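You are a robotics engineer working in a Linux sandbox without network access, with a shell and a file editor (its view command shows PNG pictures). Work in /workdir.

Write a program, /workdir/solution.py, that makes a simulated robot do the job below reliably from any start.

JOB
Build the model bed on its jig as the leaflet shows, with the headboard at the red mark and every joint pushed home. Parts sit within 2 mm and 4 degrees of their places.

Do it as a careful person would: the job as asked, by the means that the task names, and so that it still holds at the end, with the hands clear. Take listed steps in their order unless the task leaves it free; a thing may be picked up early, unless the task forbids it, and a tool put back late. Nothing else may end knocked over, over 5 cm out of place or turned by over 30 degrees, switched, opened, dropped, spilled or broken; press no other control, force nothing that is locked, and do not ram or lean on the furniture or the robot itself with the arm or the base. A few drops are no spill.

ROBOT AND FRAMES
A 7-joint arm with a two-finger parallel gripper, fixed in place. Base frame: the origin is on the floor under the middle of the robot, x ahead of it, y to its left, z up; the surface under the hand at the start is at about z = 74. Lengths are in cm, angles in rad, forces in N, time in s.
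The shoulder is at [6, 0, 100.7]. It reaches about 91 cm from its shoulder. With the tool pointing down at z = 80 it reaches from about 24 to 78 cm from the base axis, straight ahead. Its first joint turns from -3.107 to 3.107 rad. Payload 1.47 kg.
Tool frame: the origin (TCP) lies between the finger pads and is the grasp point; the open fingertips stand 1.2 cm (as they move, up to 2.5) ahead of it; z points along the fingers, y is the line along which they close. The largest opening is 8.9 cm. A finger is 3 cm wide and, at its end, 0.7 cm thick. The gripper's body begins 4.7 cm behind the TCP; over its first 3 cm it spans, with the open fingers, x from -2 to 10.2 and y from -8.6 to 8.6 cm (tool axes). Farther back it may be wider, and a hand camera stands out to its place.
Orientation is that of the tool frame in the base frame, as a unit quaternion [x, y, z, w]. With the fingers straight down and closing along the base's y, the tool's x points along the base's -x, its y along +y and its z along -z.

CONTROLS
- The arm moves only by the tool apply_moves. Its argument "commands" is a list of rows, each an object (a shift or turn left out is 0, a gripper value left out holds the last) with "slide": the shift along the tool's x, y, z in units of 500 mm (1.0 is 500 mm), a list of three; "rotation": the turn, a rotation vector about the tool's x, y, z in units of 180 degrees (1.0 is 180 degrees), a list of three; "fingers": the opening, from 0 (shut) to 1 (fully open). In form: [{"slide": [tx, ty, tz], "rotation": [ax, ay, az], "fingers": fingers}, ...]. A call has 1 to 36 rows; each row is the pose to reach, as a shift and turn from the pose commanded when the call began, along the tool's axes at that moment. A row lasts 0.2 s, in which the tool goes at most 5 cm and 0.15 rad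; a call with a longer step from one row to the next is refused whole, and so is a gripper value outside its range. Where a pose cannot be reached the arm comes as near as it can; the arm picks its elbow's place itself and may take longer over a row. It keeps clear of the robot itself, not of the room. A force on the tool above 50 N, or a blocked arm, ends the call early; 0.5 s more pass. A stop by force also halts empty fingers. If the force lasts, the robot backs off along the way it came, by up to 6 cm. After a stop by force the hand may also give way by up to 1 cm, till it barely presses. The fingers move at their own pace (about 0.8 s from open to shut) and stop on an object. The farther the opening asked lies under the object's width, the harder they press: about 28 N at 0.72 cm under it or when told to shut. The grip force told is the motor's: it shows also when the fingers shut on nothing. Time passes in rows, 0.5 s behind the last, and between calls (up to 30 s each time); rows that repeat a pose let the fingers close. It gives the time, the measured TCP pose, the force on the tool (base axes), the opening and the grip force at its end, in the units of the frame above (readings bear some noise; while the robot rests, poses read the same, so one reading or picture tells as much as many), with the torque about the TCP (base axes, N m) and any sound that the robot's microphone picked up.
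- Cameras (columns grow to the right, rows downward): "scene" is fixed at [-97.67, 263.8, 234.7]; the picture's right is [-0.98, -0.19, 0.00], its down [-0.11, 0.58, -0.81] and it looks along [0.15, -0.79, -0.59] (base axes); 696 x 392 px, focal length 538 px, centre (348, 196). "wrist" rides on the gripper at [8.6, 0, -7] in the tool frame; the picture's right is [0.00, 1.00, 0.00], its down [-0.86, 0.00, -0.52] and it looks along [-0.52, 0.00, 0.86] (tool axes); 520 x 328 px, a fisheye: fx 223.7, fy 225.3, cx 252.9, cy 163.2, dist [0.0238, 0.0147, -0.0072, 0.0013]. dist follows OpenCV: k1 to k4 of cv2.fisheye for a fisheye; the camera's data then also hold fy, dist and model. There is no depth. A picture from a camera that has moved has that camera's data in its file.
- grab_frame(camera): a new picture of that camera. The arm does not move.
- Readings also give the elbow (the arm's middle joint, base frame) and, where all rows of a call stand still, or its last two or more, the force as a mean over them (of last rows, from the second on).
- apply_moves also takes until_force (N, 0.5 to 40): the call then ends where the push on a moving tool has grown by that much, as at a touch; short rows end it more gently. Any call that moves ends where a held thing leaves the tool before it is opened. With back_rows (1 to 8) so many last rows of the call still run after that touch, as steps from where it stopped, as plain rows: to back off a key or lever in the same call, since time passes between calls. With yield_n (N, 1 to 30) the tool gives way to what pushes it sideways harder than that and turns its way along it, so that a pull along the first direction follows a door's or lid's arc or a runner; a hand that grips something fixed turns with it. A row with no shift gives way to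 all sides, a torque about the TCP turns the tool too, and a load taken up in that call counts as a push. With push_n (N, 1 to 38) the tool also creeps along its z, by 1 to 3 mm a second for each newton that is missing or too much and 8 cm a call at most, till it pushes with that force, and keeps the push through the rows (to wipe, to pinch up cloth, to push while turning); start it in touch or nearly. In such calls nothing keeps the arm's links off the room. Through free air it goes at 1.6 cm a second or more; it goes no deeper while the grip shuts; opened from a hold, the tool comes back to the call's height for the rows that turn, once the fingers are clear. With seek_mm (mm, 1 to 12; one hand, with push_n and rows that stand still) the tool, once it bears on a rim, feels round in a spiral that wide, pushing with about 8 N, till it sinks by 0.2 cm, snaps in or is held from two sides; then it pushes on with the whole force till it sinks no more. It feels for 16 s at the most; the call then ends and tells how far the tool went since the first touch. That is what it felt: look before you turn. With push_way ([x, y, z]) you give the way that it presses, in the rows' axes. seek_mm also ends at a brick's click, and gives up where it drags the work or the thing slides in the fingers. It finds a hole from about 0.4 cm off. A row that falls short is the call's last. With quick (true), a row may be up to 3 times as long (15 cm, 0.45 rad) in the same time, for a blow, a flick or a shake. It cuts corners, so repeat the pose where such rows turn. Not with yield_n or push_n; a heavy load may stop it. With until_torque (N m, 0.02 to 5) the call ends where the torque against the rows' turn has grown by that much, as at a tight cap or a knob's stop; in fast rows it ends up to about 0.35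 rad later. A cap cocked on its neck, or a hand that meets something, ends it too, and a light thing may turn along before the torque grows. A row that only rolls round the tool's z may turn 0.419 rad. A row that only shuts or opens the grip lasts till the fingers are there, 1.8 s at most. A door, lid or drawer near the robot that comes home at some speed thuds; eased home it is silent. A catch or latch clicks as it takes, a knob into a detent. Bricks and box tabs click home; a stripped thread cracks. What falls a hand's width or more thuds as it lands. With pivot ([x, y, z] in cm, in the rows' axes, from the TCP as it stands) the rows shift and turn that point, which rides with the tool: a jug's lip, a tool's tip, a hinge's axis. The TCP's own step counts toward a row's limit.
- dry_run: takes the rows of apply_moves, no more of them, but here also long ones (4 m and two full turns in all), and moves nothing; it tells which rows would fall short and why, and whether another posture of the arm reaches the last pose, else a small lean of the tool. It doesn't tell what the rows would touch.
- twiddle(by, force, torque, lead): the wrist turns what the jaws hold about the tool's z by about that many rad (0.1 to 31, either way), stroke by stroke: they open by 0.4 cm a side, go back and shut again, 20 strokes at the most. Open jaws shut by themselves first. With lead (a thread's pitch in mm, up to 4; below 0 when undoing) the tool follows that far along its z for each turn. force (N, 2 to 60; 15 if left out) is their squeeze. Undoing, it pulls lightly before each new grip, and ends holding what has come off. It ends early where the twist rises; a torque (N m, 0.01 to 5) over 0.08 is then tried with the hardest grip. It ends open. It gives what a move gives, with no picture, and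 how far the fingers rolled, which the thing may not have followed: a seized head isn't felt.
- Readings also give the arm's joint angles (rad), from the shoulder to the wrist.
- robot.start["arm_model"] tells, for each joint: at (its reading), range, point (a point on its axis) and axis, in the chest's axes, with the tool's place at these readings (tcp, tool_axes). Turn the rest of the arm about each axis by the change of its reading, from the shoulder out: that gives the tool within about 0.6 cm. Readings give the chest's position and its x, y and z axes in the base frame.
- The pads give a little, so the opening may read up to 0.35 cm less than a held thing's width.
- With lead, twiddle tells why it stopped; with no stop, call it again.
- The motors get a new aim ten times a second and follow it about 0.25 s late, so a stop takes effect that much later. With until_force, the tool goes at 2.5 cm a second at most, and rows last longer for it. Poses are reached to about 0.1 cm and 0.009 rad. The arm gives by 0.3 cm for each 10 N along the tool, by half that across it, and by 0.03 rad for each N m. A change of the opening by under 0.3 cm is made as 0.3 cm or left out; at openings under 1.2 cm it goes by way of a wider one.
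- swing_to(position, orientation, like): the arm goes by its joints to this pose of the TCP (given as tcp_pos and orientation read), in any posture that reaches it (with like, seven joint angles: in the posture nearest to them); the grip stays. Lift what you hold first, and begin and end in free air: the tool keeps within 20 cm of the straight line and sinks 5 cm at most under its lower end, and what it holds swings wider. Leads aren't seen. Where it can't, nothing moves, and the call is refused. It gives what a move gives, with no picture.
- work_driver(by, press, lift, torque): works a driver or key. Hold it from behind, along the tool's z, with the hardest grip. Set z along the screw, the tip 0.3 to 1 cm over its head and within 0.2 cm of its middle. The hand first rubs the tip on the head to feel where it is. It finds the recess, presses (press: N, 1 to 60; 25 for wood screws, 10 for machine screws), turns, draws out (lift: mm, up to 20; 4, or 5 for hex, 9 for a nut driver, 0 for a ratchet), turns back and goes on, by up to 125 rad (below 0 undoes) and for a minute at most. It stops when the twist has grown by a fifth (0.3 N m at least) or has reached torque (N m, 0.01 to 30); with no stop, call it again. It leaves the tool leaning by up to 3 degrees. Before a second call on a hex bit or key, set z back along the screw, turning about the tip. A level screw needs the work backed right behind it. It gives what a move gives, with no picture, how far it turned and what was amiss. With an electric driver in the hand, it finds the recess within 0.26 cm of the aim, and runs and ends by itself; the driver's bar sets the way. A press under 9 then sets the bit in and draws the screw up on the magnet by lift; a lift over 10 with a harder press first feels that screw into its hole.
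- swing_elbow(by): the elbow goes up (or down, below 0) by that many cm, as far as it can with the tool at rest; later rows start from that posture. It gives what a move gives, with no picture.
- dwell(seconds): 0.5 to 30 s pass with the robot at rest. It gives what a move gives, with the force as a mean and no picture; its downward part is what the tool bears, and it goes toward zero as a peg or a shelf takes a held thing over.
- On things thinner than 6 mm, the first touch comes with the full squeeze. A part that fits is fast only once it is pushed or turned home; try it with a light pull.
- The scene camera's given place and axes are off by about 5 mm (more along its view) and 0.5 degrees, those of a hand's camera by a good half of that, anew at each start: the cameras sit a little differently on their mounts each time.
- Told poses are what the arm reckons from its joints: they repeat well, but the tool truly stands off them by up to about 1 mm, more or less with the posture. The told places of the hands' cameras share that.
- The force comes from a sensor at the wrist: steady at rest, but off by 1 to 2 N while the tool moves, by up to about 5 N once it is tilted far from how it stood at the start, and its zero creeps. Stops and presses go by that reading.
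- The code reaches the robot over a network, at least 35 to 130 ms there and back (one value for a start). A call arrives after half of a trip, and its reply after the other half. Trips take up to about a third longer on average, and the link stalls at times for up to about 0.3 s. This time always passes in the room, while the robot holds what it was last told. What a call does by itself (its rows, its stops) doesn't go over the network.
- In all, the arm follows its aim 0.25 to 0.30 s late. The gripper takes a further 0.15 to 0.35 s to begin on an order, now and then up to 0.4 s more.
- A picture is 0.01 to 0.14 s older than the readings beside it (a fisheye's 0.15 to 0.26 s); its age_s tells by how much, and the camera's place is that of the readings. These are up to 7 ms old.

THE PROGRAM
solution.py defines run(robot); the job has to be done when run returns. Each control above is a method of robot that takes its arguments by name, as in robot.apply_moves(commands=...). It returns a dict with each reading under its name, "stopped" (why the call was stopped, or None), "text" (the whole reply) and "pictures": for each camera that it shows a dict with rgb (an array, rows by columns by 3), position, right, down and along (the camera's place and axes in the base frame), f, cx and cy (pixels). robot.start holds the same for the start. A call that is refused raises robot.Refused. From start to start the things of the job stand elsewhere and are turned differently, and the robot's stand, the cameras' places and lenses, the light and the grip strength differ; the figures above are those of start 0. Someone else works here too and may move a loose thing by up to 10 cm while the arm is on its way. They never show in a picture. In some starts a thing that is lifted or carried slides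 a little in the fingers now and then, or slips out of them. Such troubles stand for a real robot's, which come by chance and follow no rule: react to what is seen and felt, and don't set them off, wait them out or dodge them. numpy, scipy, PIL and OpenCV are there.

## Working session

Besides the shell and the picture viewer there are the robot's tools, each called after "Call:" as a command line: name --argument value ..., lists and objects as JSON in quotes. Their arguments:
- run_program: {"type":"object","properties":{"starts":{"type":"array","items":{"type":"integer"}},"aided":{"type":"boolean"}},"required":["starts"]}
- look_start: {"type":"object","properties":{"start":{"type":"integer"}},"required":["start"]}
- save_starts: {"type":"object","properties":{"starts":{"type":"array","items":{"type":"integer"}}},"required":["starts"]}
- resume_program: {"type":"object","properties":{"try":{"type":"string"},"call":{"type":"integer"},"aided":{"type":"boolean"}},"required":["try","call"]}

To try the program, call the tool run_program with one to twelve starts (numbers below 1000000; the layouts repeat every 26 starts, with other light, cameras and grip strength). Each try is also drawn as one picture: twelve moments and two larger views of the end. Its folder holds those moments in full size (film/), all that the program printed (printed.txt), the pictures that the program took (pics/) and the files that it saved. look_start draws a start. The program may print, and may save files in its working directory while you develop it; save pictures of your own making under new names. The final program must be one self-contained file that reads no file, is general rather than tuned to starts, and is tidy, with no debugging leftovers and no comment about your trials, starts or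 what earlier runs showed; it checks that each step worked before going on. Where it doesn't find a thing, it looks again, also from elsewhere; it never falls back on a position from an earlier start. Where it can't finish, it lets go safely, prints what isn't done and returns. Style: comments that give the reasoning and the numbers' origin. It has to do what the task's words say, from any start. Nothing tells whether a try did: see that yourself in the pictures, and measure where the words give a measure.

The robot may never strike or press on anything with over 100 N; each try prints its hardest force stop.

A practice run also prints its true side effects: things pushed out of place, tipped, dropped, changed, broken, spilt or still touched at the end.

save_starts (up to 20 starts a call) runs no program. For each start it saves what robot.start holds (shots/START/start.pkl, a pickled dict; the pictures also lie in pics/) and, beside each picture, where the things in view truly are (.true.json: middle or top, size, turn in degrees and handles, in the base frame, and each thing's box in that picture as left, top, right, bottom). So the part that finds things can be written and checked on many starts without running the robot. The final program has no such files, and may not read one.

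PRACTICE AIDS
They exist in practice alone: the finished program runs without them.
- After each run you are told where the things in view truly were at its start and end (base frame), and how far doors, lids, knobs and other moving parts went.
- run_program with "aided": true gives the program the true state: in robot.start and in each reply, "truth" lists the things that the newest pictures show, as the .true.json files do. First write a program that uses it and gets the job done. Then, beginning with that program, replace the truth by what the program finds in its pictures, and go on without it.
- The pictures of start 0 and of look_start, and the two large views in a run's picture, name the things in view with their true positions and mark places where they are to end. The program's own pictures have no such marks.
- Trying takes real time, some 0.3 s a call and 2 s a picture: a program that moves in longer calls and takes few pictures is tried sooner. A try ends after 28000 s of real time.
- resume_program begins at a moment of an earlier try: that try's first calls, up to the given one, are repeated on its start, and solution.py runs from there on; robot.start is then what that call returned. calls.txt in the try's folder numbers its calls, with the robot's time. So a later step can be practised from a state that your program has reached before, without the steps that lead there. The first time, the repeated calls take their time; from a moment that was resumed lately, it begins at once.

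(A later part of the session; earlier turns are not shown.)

```bash
cd /workdir && wc -l dev/src/*.py && cat dev/mk.sh
```

```text
   69 dev/src/10_geom.py
  183 dev/src/20_parts.py
  197 dev/src/30_vision.py
  219 dev/src/35_find.py
  124 dev/src/37_space.py
  171 dev/src/40_arm.py
   80 dev/src/45_room.py
  240 dev/src/50_plan.py
  561 dev/src/60_build.py
   11 dev/src/70_run.py
 1855 total
#!/bin/bash
cd /workdir; cat dev/src/*.py "$@" > solution.py; python3 -m py_compile solution.py; rm -rf __pycache__
```

```bash
cd /workdir && cat dev/src/10_geom.py dev/src/20_parts.py
```

```text
import collections
import functools
import itertools

import cv2
import numpy as np
from numpy.linalg import inv as inverse
from scipy.spatial.transform import Rotation


# ----------------------------------------------------------------------------------------------
# Rigid transforms: 4 x 4 matrices, lengths in cm, angles in rad
# ----------------------------------------------------------------------------------------------

def frame(axes=np.eye(3), origin=(0, 0, 0)):
    pose = np.eye(4)
    pose[:3, :3], pose[:3, 3] = axes, origin
    return pose


def shift(x=0.0, y=0.0, z=0.0):
    return frame(origin=(x, y, z))


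def turn(x=0.0, y=0.0, z=0.0):
    return frame(Rotation.from_rotvec((x, y, z)).as_matrix())


def carry(pose, points):
    return np.asarray(points, float) @ pose[:3, :3].T + pose[:3, 3]


def twist(pose):
    """Shift and rotation vector of a transform, as six numbers."""
    return np.r_[pose[:3, 3], Rotation.from_matrix(pose[:3, :3]).as_rotvec()]


def untwist(six):
    return shift(*six[:3]) @ turn(*six[3:])


def unit(vectors):
    vectors = np.asarray(vectors, float)
    return vectors / (np.linalg.norm(vectors, axis=-1, keepdims=True) + 1e-12)


def wrap(angle):
    return (angle + np.pi) % (2 * np.pi) - np.pi


def corners(low, high):
    return np.array(list(itertools.product(*zip(low, high))), float)


def lattice(low, high, spacing):
    """Points on the faces of a box."""
    ticks = [np.linspace(a, b, int(np.ceil((b - a) / spacing)) + 1) for a, b in zip(low, high)]
    points = np.stack(np.meshgrid(*ticks), -1).reshape(-1, 3)
    return points[(np.isclose(points, low) | np.isclose(points, high)).any(1)]


QUARTER_TURNS = sorted(np.round(Rotation.create_group("O").as_matrix()) + 0.0, key=lambda axes: -np.trace(axes))


def tool_pose(position, yaw, lean=0.0):
    """The tool with its camera side towards yaw; lean swings the fingertips that way too."""
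    return shift(*position) @ turn(z=yaw) @ turn(y=-lean) @ turn(x=np.pi)


# ----------------------------------------------------------------------------------------------
# The kit. Sizes are measured on the parts. A part's frame has its origin in the middle of its
# underside as it sits in the bed, x along it and z up; one-sided pockets open towards +y.
# ----------------------------------------------------------------------------------------------

class Shape:
    """A block with rectangular cuts: its solid cells, and points along its edges."""

    SPACING = 0.3

    def __init__(self, wood, size, cuts=()):
        self.wood, self.size = wood, np.array(size, float)
        self.low, self.high = self.size * (-0.5, -0.5, 0), self.size * (0.5, 0.5, 1)
        self.centre = (self.low + self.high) / 2
        cuts = [np.clip(np.array(cut, float).T, self.low, self.high) for cut in cuts]
        planes = [np.unique(np.round([self.low[a], self.high[a], *(v for c in cuts for v in c[:, a])], 4))
                  for a in range(3)]
        middles = np.stack(np.meshgrid(*[(p[1:] + p[:-1]) / 2 for p in planes], indexing="ij"), -1)
        solid = np.ones(middles.shape[:3], bool)
        for low, high in cuts:
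            solid &= ~((middles > low) & (middles < high)).all(-1)
        self.cells = self._cells(planes, solid)
        self.points, self.tangents = self._edges(planes, solid)
        # The quarter turns, sorted by how the part then looks; the first lot leaves it as it is.
        looks = {}
        for axes in QUARTER_TURNS:
            look = np.round((self.points - self.centre) @ axes.T, 3)
            looks.setdefault(frozenset(map(tuple, look)), []).append(frame(axes) @ shift(*-self.centre))
        self.attitudes = [same[0] for same in looks.values()]
        self.symmetries = [shift(*self.centre) @ pose for pose in next(iter(looks.values()))]

    def solid(self, points):
        points = points[..., None, :]
        return ((points > self.cells[:, 0]) & (points < self.cells[:, 1])).all(-1).any(-1)

    def core(self):
        """Points all through the wood, none nearer than 0.25 cm to its surface."""
        ticks = [np.linspace(a + 0.26, b - 0.26, int((b - a) / 0.4)) for a, b in zip(self.low, self.high)]
        points = np.stack(np.meshgrid(*ticks), -1).reshape(-1, 3)
        return points[self.solid(points[:, None] + corners((-0.25,) * 3, (0.25,) * 3)).all(1)]

    def extent(self, pose):
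        return np.abs(pose[:3, :3]) @ self.size

    @staticmethod
    def _cells(planes, solid):
        """The solid as few boxes, each grown along x, y and z in turn."""
        left, cells = solid.copy(), []
        while left.any():
            low = np.argwhere(left)[0]
            high = low + 1
            for axis in range(3):
                while high[axis] < solid.shape[axis]:
                    wider = high + np.eye(3, dtype=int)[axis]
                    if not solid[tuple(map(slice, low, wider))].all():
                        break
                    high = wider
            left[tuple(map(slice, low, high))] = False
            cells.append([[planes[a][index[a]] for a in range(3)] for index in (low, high)])
        return np.array(cells)

    def _edges(self, planes, solid):
        """A grid line is an edge where one or three of the four cells round it are solid."""
        points, tangents = [], []
        for a in range(3):
            b, c = (a + 1) % 3, (a + 2) % 3
            grid = np.pad(solid, 1).transpose(a, b, c).astype(int)
            around = grid[:, :-1, :-1] + grid[:, 1:, :-1] + grid[:, :-1, 1:] + grid[:, 1:, 1:]
            for i, j, k in np.argwhere(around % 2):
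                start, end = planes[a][i - 1], planes[a][i]
                count = max(1, round((end - start) / self.SPACING))
                for share in (np.arange(count) + 0.5) / count:
                    points.append(np.roll([start + share * (end - start), planes[b][j], planes[c][k]], a))
                    tangents.append(np.eye(3)[a])
        return np.array(points), np.array(tangents)


def about(middle, width):
    return middle - width / 2, middle + width / 2


THROUGH = (-99, 99)
SLOT = 1.29                 # every slot for a 1.2 cm rail: under half a millimetre of play a side
LEG_X, LEG_Y = 11.5, 8.5    # the legs, from the middle of the jig; x points to the red mark
MARK_X = 13.7
POST_Y = 5.5
SLAT_PITCH = 3.8
POCKET_FLOOR = 1.0          # above the bench

LAPS = [(about(x, SLOT), THROUGH, (-1, 1.3)) for x in (-LEG_Y, LEG_Y)]
BEAM_POCKET = [(about(0, SLOT), (-0.11, 1), (0.6, 9))]
WAISTS = [(about(x, 2.1), y, THROUGH) for x in (-POST_Y, POST_Y) for y in ((-1, -0.4), (0.4, 1))]
SHAPES = {
    "jig": Shape("pale", (29.6, 22.6, 1.8),
                 [(about(x, 3.3), about(y, 3.3), (POCKET_FLOOR, 9))
                  for x in (-LEG_X, LEG_X) for y in (-LEG_Y, LEG_Y)]),
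    "leg": Shape("cherry", (3.2, 3.2, 5.6),
                 [(about(0, SLOT), THROUGH, (3, 9)), (THROUGH, about(0, SLOT), (3, 9))]),
    "side rail": Shape("cherry", (28.2, 1.2, 2.6),
                       [(about(x, SLOT), THROUGH, (1.3, 9)) for x in (-LEG_X, LEG_X)]
                       + [(about(k * SLAT_PITCH, 1.7), (-0.11, 1), (2, 9)) for k in range(-2, 3)]),
    "foot rail": Shape("cherry", (22.2, 1.2, 2.6), LAPS + BEAM_POCKET),
    "head rail": Shape("cherry", (22.2, 1.2, 2.6), LAPS + BEAM_POCKET
                       + [(about(x, 2.1), THROUGH, (2, 9)) for x in (-POST_Y, POST_Y)]),
    "beam": Shape("pale", (23.1, 1.2, 1.4)),
    "slat": Shape("pale", (17.1, 1.6, 1.0)),
    "post": Shape("cherry", (2.0, 2.4, 11.2),
                  [(THROUGH, about(0, SLOT), (-1, 1.8)), (THROUGH, about(0, 0.88), (3.4, 99))]),
    "cherry plank": Shape("cherry", (20.6, 1.2, 2.4), WAISTS),
    "dark plank": Shape("dark", (20.6, 1.2, 2.4), WAISTS),
    "cap": Shape("cherry", (21.6, 3.4, 1.4), [(about(x, 2.1), about(0, 2.5), (-1, 0.6)) for x in (-POST_Y, POST_Y)]),
}


class Step:
    """A step of the leaflet: the part, its seat on the jig, and how far it slides in."""

    def __init__(self, name, kind, seat, entry):
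        self.name, self.kind, self.seat, self.entry = name, kind, seat, entry


RAIL_Z = POCKET_FLOOR + 3.0
ACROSS = turn(z=np.pi / 2)

STEPS = (
    [Step(f"{side} {end} leg", "leg", shift(x, y, POCKET_FLOOR), 1.8 - POCKET_FLOOR)
     for side, y in (("right", -LEG_Y), ("left", LEG_Y)) for end, x in (("foot", -LEG_X), ("head", LEG_X))]
    + [Step("right side rail", "side rail", shift(0, -LEG_Y, RAIL_Z), 2.6),
       Step("left side rail", "side rail", shift(0, LEG_Y, RAIL_Z) @ turn(z=np.pi), 2.6),
       Step("foot rail", "foot rail", shift(-LEG_X, 0, RAIL_Z) @ inverse(ACROSS), 2.6),
       Step("head rail", "head rail", shift(LEG_X, 0, RAIL_Z) @ ACROSS, 2.6),
       Step("centre beam", "beam", shift(0, 0, RAIL_Z + 0.6), 2.0)]
    + [Step(f"slat {k + 3}", "slat", shift(k * SLAT_PITCH, 0, RAIL_Z + 2.0) @ ACROSS, 0.6) for k in range(-2, 3)]
    + [Step(f"{side} post", "post", shift(LEG_X, y, RAIL_Z + 0.2) @ ACROSS, 2.4)
       for side, y in (("right", -POST_Y), ("left", POST_Y))]
    + [Step(f"plank {k + 1}", f"{wood} plank", shift(LEG_X, 0, RAIL_Z + 3.6 + 2.4 * k) @ ACROSS, 7.8 - 2.4 * k)
       for k, wood in enumerate(("cherry", "dark", "cherry"))]
    + [Step("cap", "cap", shift(LEG_X, 0, RAIL_Z + 10.8) @ ACROSS, 0.6)])


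class Thing:
    """One piece of the kit and where it is believed to be."""

    def __init__(self, kind, pose):
        self.kind, self.shape, self.pose = kind, SHAPES[kind], pose
        self.failed_holds = []      # the tool's poses in its frame at grips that went wrong

    @property
    def centre(self):
        return carry(self.pose, self.shape.centre)

    @property
    def lengthwise(self):
        return self.pose[:3, self.shape.size.argmax()]

    def corners(self):
        return carry(self.pose, corners(self.shape.low, self.shape.high))

    def distance(self, points):
        """From the points to the thing's outer block."""
        local = carry(inverse(self.pose), points)
        return np.linalg.norm(local - np.clip(local, self.shape.low, self.shape.high), axis=-1)

    def hides(self, points, eye):
        """Which of the points it hides from the eye."""
        back = inverse(self.pose)
        start = carry(back, points)
        rate = 1 / (carry(back, eye) - start + 1e-9)

        def inside(low, high, start, rate):
            one, two = (low - start) * rate, (high - start) * rate
            return np.maximum(one, two).min(-1).clip(max=1) - np.minimum(one, two).max(-1).clip(min=0)

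        # A sight line has to run through wood for a little way: a point on an edge only grazes it.
        hidden = inside(self.shape.low, self.shape.high, start, rate) > 2e-3
        cells = self.shape.cells
        if len(cells) > 1 and hidden.any():
            depth = inside(cells[:, 0], cells[:, 1], start[hidden, None], rate[hidden, None])
            hidden[hidden] = (depth > 2e-3).any(1)
        return hidden
```

```bash
cd /workdir && cat dev/src/30_vision.py dev/src/35_find.py
```

```text
# ----------------------------------------------------------------------------------------------
# Seeing: the wrist camera, and fitting the parts' edges to its pictures
# ----------------------------------------------------------------------------------------------

FULL_OPENING = 8.88


def tip_reach(opening):
    """How far the fingertips stand ahead of the TCP: they swing on 5.5 cm links, from the given
    1.2 cm when open to the given 2.5 cm when nearly shut."""
    return np.sqrt(5.5 ** 2 - (3.55 - (FULL_OPENING - opening) / 2) ** 2) - 3.0


def finger_boxes(opening):
    """Pad, rib, knuckle and links of both fingers, as (low, high) in the tool frame."""
    tip, inner = tip_reach(opening), opening / 2
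    boxes = []
    for half_width, thick, first, last in ((1.5, 0.7, 0, 4), (0.7, 1.2, 1.8, 4), (1.9, 2.2, 4, 7)):
        for side in (-1, 1):
            near, far = sorted((side * inner, side * (inner + thick)))
            boxes.append(((-half_width, near, tip - last), (half_width, far, tip - first)))
    return boxes


class Camera:
    """The fisheye and its place on the tool."""

    def __init__(self, picture, tool):
        self.focal = np.array([picture["f"], picture["fy"]])
        self.middle = np.array([picture["cx"], picture["cy"]])
        self.bend = np.r_[np.array(picture["dist"])[::-1], 1]
        axes = np.array([picture["right"], picture["down"], picture["along"]]).T
        self.told = inverse(tool) @ frame(Rotation.from_matrix(axes).as_matrix(), picture["position"])
        self.mount = self.told.copy()

    def project(self, local):
        radius = np.hypot(local[..., 0], local[..., 1]) + 1e-9
        angle = np.minimum(np.arctan2(radius, local[..., 2]), 1.6)
        scale = angle * np.polyval(self.bend, angle ** 2) / radius
        return local[..., :2] * scale[..., None] * self.focal + self.middle

    def rays(self, pixels):
        flat = (pixels - self.middle) / self.focal
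        angle = radius = np.linalg.norm(flat, axis=-1, keepdims=True) + 1e-9
        for _ in range(8):
            angle = radius / np.polyval(self.bend, angle ** 2)
        return np.concatenate([flat / radius * np.sin(angle), np.cos(angle)], -1)


class View:
    """A picture, the tool's pose when it was taken, and which pixels show the room."""

    def __init__(self, camera, rgb, tool, opening):
        self.camera, self.tool, self.opening = camera, tool.copy(), opening
        self.image = rgb.astype(np.float32)
        self.slack = np.zeros(6)    # fitted error of the tool's reading, in the camera's axes
        blocked = np.zeros(rgb.shape[:2], np.uint8)
        for low, high in finger_boxes(opening):
            outline = camera.project(carry(inverse(camera.mount), corners(low, high)))
            cv2.fillConvexPoly(blocked, cv2.convexHull(np.round(outline).astype(np.int32)), 1)
        rows, columns = np.indices(blocked.shape)
        # The image circle ends 1.13 focal lengths out; links and housing fill the lowest rows.
        across, down = (columns - camera.middle[0]) / camera.focal[0], (rows - camera.middle[1]) / camera.focal[1]
        blocked[(np.hypot(across, down) > 1.12) | (down > 0.58)] = 1
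        blocked[(down > 0.4) & (np.abs(across) > opening / 22) & (np.abs(across) < 0.8)] = 1
        blocked[[0, -1]] = blocked[:, [0, -1]] = 1
        self.free = cv2.dilate(blocked, np.ones((7, 7), np.uint8)) == 0

    @property
    def pose(self):
        return self.tool @ self.camera.mount @ untwist(self.slack)

    def pixels(self, points):
        return self.camera.project(carry(inverse(self.pose), points))

    def shows(self, pixels):
        index = np.clip(np.round(pixels).astype(int), 0, np.array(self.free.shape[::-1]) - 1)
        return self.free[index[..., 1], index[..., 0]]

    def colours(self, pixels, how=cv2.INTER_LINEAR):
        """The picture at a two-dimensional array of pixels."""
        return cv2.remap(self.image, pixels.astype(np.float32), None, how, borderMode=cv2.BORDER_REPLICATE)

    def visible(self, points, scene):
        seen = self.shows(self.pixels(points))
        eye = self.pose[:3, 3]
        for thing in scene:
            if seen.any():
                seen[seen] = ~thing.hides(points[seen], eye)
        return seen

    def edges(self, points, tangents, reach):
        """Look across each edge point, up to reach pixels to both sides, for the colour step that
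        is most likely it. Gives the pixels found, their distances and how clear the steps are."""
        pixels = self.pixels(points)
        along = self.pixels(points + 0.01 * tangents) - pixels
        end_on = np.linalg.norm(along, axis=1) < 0.025
        along = unit(along)
        across = along[:, ::-1] * (-1, 1)
        offsets = np.arange(-reach - 1, reach + 1.01, 0.5)
        line = pixels[:, None] + offsets[:, None] * across[:, None]
        profile = sum(self.colours(line + k * along[:, None], cv2.INTER_CUBIC) for k in (-1.2, 0, 1.2)) / 3
        # Steps count against the local brightness, so that shadow and exposure do not matter.
        steps = np.linalg.norm(profile[:, 2:] - profile[:, :-2], axis=2)
        steps /= np.linalg.norm(profile.mean(1), axis=1, keepdims=True) + 20
        peak, offsets = steps[:, 1:-1], offsets[2:-2]
        score = np.where((peak >= steps[:, :-2]) & (peak > steps[:, 2:]), peak * np.exp(-0.5 * (offsets / reach) ** 2), 0)
        best = np.arange(len(points)), score.argmax(1)
        # The lens blurs light, not pixel values, which draws a step 0.2 pixels to its dark side.
        light = np.abs(profile) ** 1.7
        light = np.linalg.norm(light[:, 2:] - light[:, :-2], axis=2)
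        before, middle, after = (light[best[0], best[1] + k] for k in range(3))
        offset = offsets[best[1]] + np.clip(0.25 * (before - after) / np.minimum(before - 2 * middle + after, -1e-9), -0.5, 0.5)
        # Wood grain makes steps of about 0.02 per pixel, a good edge 0.1 or more.
        clarity = np.where((score[best] > 0.02) & ~end_on, np.minimum(peak[best] / 0.1, 1), 0)
        return pixels + offset[:, None] * across, offset, clarity


class Body:
    """Things that a fit moves as one. The give is how far they may be off (one standard deviation
    for each of three shifts and three turns) about the anchor, along the anchor's axes."""

    def __init__(self, things, give, anchor=None):
        self.things, self.give = things, np.array(give, float)
        self.anchor = shift(*things[0].centre) if anchor is None else anchor
        self.moved = np.zeros(6)
        self.origins = [thing.pose for thing in things]

    def nudge(self, step):
        self.moved += step
        motion = self.anchor @ untwist(self.moved) @ inverse(self.anchor)
        for thing, origin in zip(self.things, self.origins):
            thing.pose = motion @ origin


def sightings(view, thing, scene):
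    """The thing's edge points that the view should show, and their directions."""
    points = carry(thing.pose, thing.shape.points)
    seen = view.visible(points, scene)
    return points[seen], thing.shape.tangents[seen] @ thing.pose[:3, :3].T


def fit(views, bodies, scene, reaches, calibrate=False):
    """Move the bodies till their edges lie on those in the views: one robust Gauss-Newton step
    for each search reach (pixels). With calibrate, the camera's mount and the errors of the
    tool's readings are fitted too. Returns each body's remaining standard deviations."""
    camera = views[0].camera
    give = [body.give for body in bodies]
    if calibrate:
        # The mount is told to about 3 mm and 0.3 degrees; readings differ by some 0.3 mm.
        give += [(0.4,) * 3 + (0.006,) * 3] + [(0.03,) * 3 + (0.001,) * 3] * len(views)
    stiffness = 1 / np.concatenate(give) ** 2
    mount_index = 6 * len(bodies)
    sighted = {}
    for round_, reach in enumerate(reaches):
        normal, slope = np.diag(stiffness), np.zeros(len(stiffness))
        for v, view in enumerate(views):
            eye = view.pose
            for b, body in enumerate(bodies):
                for thing in body.things:
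                    if round_ % 3 == 0:
                        sighted[v, thing] = view.visible(carry(thing.pose, thing.shape.points), scene)
                    seen = sighted[v, thing]
                    if not seen.any():
                        continue
                    points = carry(thing.pose, thing.shape.points[seen])
                    tangents = thing.shape.tangents[seen] @ thing.pose[:3, :3].T
                    found, _, clarity = view.edges(points, tangents, reach)
                    # The miss, in pixels, of each point from the plane through the found edge.
                    sight = points - eye[:3, 3]
                    plane = unit(np.cross(camera.rays(found) @ eye[:3, :3].T, tangents))
                    plane *= camera.focal[0] / np.linalg.norm(sight, axis=1, keepdims=True)
                    miss = (plane * sight).sum(1)
                    weight = clarity / (1 + (miss / (reach / 4)) ** 2) ** 2
                    axes = body.anchor[:3, :3]
                    rates = [plane @ axes, np.cross(points - body.anchor[:3, 3], plane) @ axes]
                    index = list(range(6 * b, 6 * b + 6))
                    if calibrate:
                        rates += [-plane @ eye[:3, :3], np.cross(plane, sight) @ eye[:3, :3]] * 2
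                        index += [*range(mount_index, mount_index + 6),
                                  *range(mount_index + 6 * v + 6, mount_index + 6 * v + 12)]
                    rates = np.hstack(rates)
                    normal[np.ix_(index, index)] += rates.T @ (rates * weight[:, None])
                    slope[index] += rates.T @ (weight * miss)
        state = [body.moved for body in bodies]
        if calibrate:
            state += [twist(inverse(camera.told) @ camera.mount)] + [view.slack for view in views]
        step = -np.linalg.solve(normal, slope + stiffness * np.concatenate(state)).reshape(-1, 6)
        for body, part in zip(bodies, step):
            body.nudge(part)
        if calibrate:
            camera.mount = camera.mount @ untwist(step[len(bodies)])
            for view, part in zip(views, step[len(bodies) + 1:]):
                view.slack = view.slack + part
    return np.sqrt(np.diag(np.linalg.inv(normal)))[:mount_index].reshape(-1, 6)


# ----------------------------------------------------------------------------------------------
# Finding things: a plan of the bench suggests places, and the edges in the pictures decide
# ----------------------------------------------------------------------------------------------

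BENCH_AREA = (20, -60), (96, 80)    # all of the bench that the arm can reach


def tints(rgb):
    """Redness, yellowness and lightness as logarithms: light and colour cast only add to them."""
    red, green, blue = np.moveaxis(np.log(rgb + 8), -1, 0)
    return np.stack([red - green, green - blue, green], -1)


class Plan:
    """The views redrawn as one picture from straight above, on a level plane."""

    CELL = 0.2

    def __init__(self, views, low, high, height):
        self.low, self.height = np.array(low, float), height
        x, y = np.meshgrid(*(np.arange(a, b, self.CELL) for a, b in zip(low, high)))
        grid = np.stack([x, y, np.full_like(x, height)], -1)
        total, weights, least_red = 0, 1e-12, np.full(x.shape, 9.0)
        for view in views:
            sight = view.pose[:3, 3] - grid
            steep = unit(sight)[..., 2]
            pixels = view.pixels(grid)
            usable = view.shows(pixels) & (steep > 0.55)
            tint = tints(view.colours(pixels))
            weight = usable * steep ** 8
            total, weights = total + tint * weight[..., None], weights + weight
            least_red = np.where(usable, np.minimum(least_red, tint[..., 0]), least_red)
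        self.seen = least_red < 9
        mean = total / weights[..., None]
        self.bare = np.median(mean[self.seen], axis=0)
        self.tint = np.where(self.seen[..., None], mean - self.bare, 0).astype(np.float32)
        self.unexplained = self.seen.astype(np.uint8)
        # A cell that looks red from every side lies in a part, not behind one.
        self.red = np.where(self.seen, least_red - self.bare[0], 0).astype(np.float32)

    def wood(self, wood):
        """About 1 on that wood and 0 on the bench. The limits lie half way between the woods'
        tints: redness 0.3 and more for cherry, 0.15 for the dark plank and 1 for the mark."""
        redness, yellowness, lightness = np.moveaxis(self.tint, -1, 0)
        if wood == "mark":
            return np.clip((redness - 0.55) / 0.3, 0, 1)
        if wood == "cherry":
            return np.clip((self.red - 0.05) / 0.2, 0, 1)
        if wood == "dark":
            return np.clip(self.red / 0.1, 0, 1) * np.clip(-lightness / 0.4 - 1, 0, 1)
        # Pale wood is only a little lighter than the bench, so it is told from what lies round it.
        ridge = cv2.morphologyEx(cv2.blur(lightness + 1.5 * yellowness, (3, 3)), cv2.MORPH_TOPHAT, np.ones((13, 13)))
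        return np.clip((ridge - 0.04) / 0.2, 0, 1) * (self.red < 0.1)

    def erase(self, thing):
        outline = np.round((thing.corners()[:, :2] - self.low) / self.CELL).astype(np.int32)
        cv2.fillConvexPoly(self.unexplained, cv2.convexHull(outline), 0)

    def bars(self, wood, length, width, count):
        """The best places for a bar of that wood and size, as (score, x, y, yaw)."""
        image = (self.wood(wood) * cv2.erode(self.unexplained, np.ones((3, 3)))).astype(np.float32)
        image = cv2.morphologyEx(image, cv2.MORPH_TOPHAT, np.ones((35, 35)))    # no part is 7 cm wide
        side = int(np.hypot(*image.shape))
        half_length, half_width = length / 2 / self.CELL, width / 2 / self.CELL

        def mean(picture, along, across, at=(0, 0)):
            box = cv2.blur(picture, (int(along) | 1, int(across) | 1))
            return [np.roll(box, (round(k * at[1]), round(k * at[0])), (0, 1)) for k in (-1, 1)]

        best, yaws = np.zeros(image.shape, np.float32), np.zeros(image.shape)
        # From one yaw to the next, the bar's ends move by half a centimetre.
        for yaw in np.arange(0, np.pi, min(1 / length, 0.15)):
            warp = cv2.getRotationMatrix2D(np.array(image.shape[::-1]) / 2, np.degrees(yaw), 1)
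            warp[:, 2] += (side - np.array(image.shape[::-1])) / 2
            level = cv2.warpAffine(image, warp, (side, side))
            inner = mean(level, 2 * half_length - 2, 2 * half_width - 2)[0]
            flanks = mean(level, 2 * half_length, 3, (0, half_width + 3))
            tips = mean(level, 7, 2 * half_width - 2, (half_length - 5, 0))
            beyond = mean(level, 3, 2 * half_width - 2, (half_length + 3, 0))
            score = (inner - np.maximum(*flanks) / 2 - np.minimum(*flanks) / 2) / 2 + (sum(tips) - sum(beyond)) / 4
            score = np.minimum(score, 1.5 * (inner - np.minimum(*flanks)))
            score = cv2.warpAffine(score, warp, image.shape[::-1], flags=cv2.WARP_INVERSE_MAP | cv2.INTER_LINEAR)
            yaws[score > best] = yaw
            best = np.maximum(best, score)
        peaks = np.argwhere((best > 0.2) & (best == cv2.dilate(best, np.ones((9, 9)))))
        found = [(best[r, c], *(self.low + self.CELL * np.array([c, r])), yaws[r, c]) for r, c in peaks]
        return sorted(found, reverse=True)[:count]


def rests(kind, any_way=False):
    """The ways a part can lie with its longer side along x: as the kit is laid out, or on any face."""
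    shape = SHAPES[kind]
    return [attitude for attitude in shape.attitudes if shape.extent(attitude)[0] >= shape.extent(attitude)[1]
            and (any_way or (abs(attitude[2, 0]) if kind == "post" else attitude[2, 2]) == 1)]


def nearest_views(views, thing, count):
    """The views that show most of the thing, largest."""
    points = carry(thing.pose, thing.shape.points[::7])

    def worth(view):
        return (view.shows(view.pixels(points)) / ((points - view.pose[:3, 3]) ** 2).sum(1)).sum()
    return sorted(views, key=worth, reverse=True)[:count]


def evidence(views, thing, scene):
    """How many of the thing's edge points lie on an edge in the views, and how many should:
    each for the edges that run along the part in the picture and for those that run across it,
    which alone show a lengthwise shift. Points that crowd closer than 2 pixels count for less."""
    found, expected = np.zeros(2), np.zeros(2)
    for view in views:
        points, tangents = sightings(view, thing, scene)
        if len(points):
            _, offset, clarity = view.edges(points, tangents, 2)
            edge, axis = (view.pixels(points + Shape.SPACING * way) - view.pixels(points) for way in (tangents, thing.lengthwise))
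            across = (np.abs((unit(edge) * unit(axis)).sum(1)) < 0.87).astype(int)
            weight = np.minimum(np.linalg.norm(edge, axis=1) / 2, 1)
            found += np.bincount(across, weight * np.sqrt(clarity) * np.exp(-0.5 * (offset / 0.7) ** 2), 2)
            expected += np.bincount(across, weight, 2)
    return found, expected


def merit(views, thing, scene):
    """The evidence beyond chance: a wrong guess meets some edge about three times in ten."""
    found, expected = evidence(views, thing, scene)
    return (found - 0.3 * expected).sum()


def borne_out(views, thing, scene):
    """A right pose meets 70 to 95 in a hundred of its edges, fewer of the short ones across."""
    found, expected = evidence(views, thing, scene)
    return found.sum() > 0.5 * expected.sum() + 5 and found[1] >= 0.35 * expected[1] - 1


def gone(views, thing, scene):
    """Whether the views show the thing's place well, and no more of its edges than chance would."""
    found, expected = evidence(views, thing, scene)
    return expected.sum() > 100 and found.sum() < 0.38 * expected.sum()


def right_wood(views, thing, scene, bare):
    """Whether the thing's own wood shows at its place; the planks differ in nothing else. Against
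    the bare bench, redness and yellowness add up to about 0.27 for the dark one, 0.5 for cherry
    and -0.12 for paper."""
    shape, others = thing.shape, [other for other in scene if other is not thing]
    core = carry(thing.pose, shape.core[::5])
    seen = [tints(view.colours(view.pixels(core[None])))[0, view.visible(core, others)] for view in views]
    redness, yellowness, _ = np.median(np.vstack(seen + [bare]), axis=0) - bare
    if "plank" in thing.kind and (redness + yellowness < 0.39) != (shape.wood == "dark"):
        return False
    return (redness < 0.1) == (shape.wood == "pale") and redness + yellowness > -0.06


def refine(views, thing, scene, give, anchor=None):
    """Fit one thing, also trying shifts along its length that are too long for a fit to catch."""
    fit(views, [Body([thing], give, anchor)], scene, (8, 6, 4, 3, 2))
    start, scores = thing.pose, {}
    for slide in np.arange(-12, 13) * 0.125:
        thing.pose = shift(*(slide * thing.lengthwise)) @ start
        found, expected = evidence(views, thing, scene)
        # Long edges fit wherever the part is put, so for them it is the misses that tell.
        scores[slide] = (found - (0.8, 0.3) * expected).sum() - abs(slide)
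    thing.pose = shift(*(max(scores, key=scores.get) * thing.lengthwise)) @ start
    fit(views, [Body([thing], give, anchor)], scene, (3, 2, 2))


LYING = (1, 1, 0.01, 0.001, 0.001, 0.1)     # the give of a part that lies on something level


def overlap(part, other):
    """Whether a part would run into another thing by more than a fit can be off."""
    return other.shape.solid(carry(inverse(other.pose) @ part.pose, part.shape.core)).any()


def search(views, plan, floor, wanted, scene, any_way=False):
    """Find the wanted kinds of part (a list, with repeats) lying at the height of floor, among
    the known things of the scene. The best borne out are taken first; their marks are then wiped
    off the plan, so that fainter ones come up in the next pass."""
    wanted, found, tried = list(wanted), [], {}
    for thing in scene:
        if thing.corners()[:, 2].max() > floor + 0.3:
            plan.erase(thing)
    for extra in (2, 4, 8, 12):
        for kind in sorted(set(wanted)):
            shape = SHAPES[kind]
            for number, attitude in enumerate(rests(kind, any_way)):
                length, width, height = shape.extent(attitude)
                for _, x, y, yaw in plan.bars(shape.wood, length, width, wanted.count(kind) + extra):
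                    key = kind, number, round(x, 1), round(y, 1)
                    if key not in tried:
                        thing = Thing(kind, shift(x, y, floor + height / 2) @ turn(z=yaw) @ attitude)
                        near = nearest_views(views, thing, 6)
                        around = [thing] + [t for t in scene + found if t.distance(thing.centre) < 20]
                        fit(near, [Body([thing], LYING)], around, (6, 5, 4, 3, 2, 2))
                        good = borne_out(near, thing, around) and right_wood(near, thing, around, plan.bare)
                        tried[key] = thing, merit(near, thing, around), good
        for thing, _, good in sorted(tried.values(), key=lambda guess: -guess[1]):
            if good and thing.kind in wanted and not any(overlap(thing, other) for other in scene + found):
                wanted.remove(thing.kind)
                found.append(thing)
                plan.erase(thing)
    return found


def find_jig(views, bench):
    """The jig, by its red mark; fitting it also tells the camera's true place on the tool."""
    best, best_merit = None, 0
    for _, x, y, yaw in Plan(views, *BENCH_AREA, bench + SHAPES["jig"].size[2]).bars("mark", 10, 1.6, 3):
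        for side in (-1, 1):
            jig = Thing("jig", shift(x, y, bench) @ turn(z=yaw + side * np.pi / 2) @ shift(x=-MARK_X))
            near = nearest_views(views, jig, 8)
            fit(near, [Body([jig], (1, 1, 0.5, 0.001, 0.001, 0.1))], [jig], (12, 10, 8, 6, 5, 4, 3))
            # Till the camera's place is known, the views disagree and the edges fit only loosely.
            found, expected = evidence(near, jig, [jig])
            if (found - 0.15 * expected).sum() > best_merit:
                best, best_merit = jig, (found - 0.15 * expected).sum()
    return best
```

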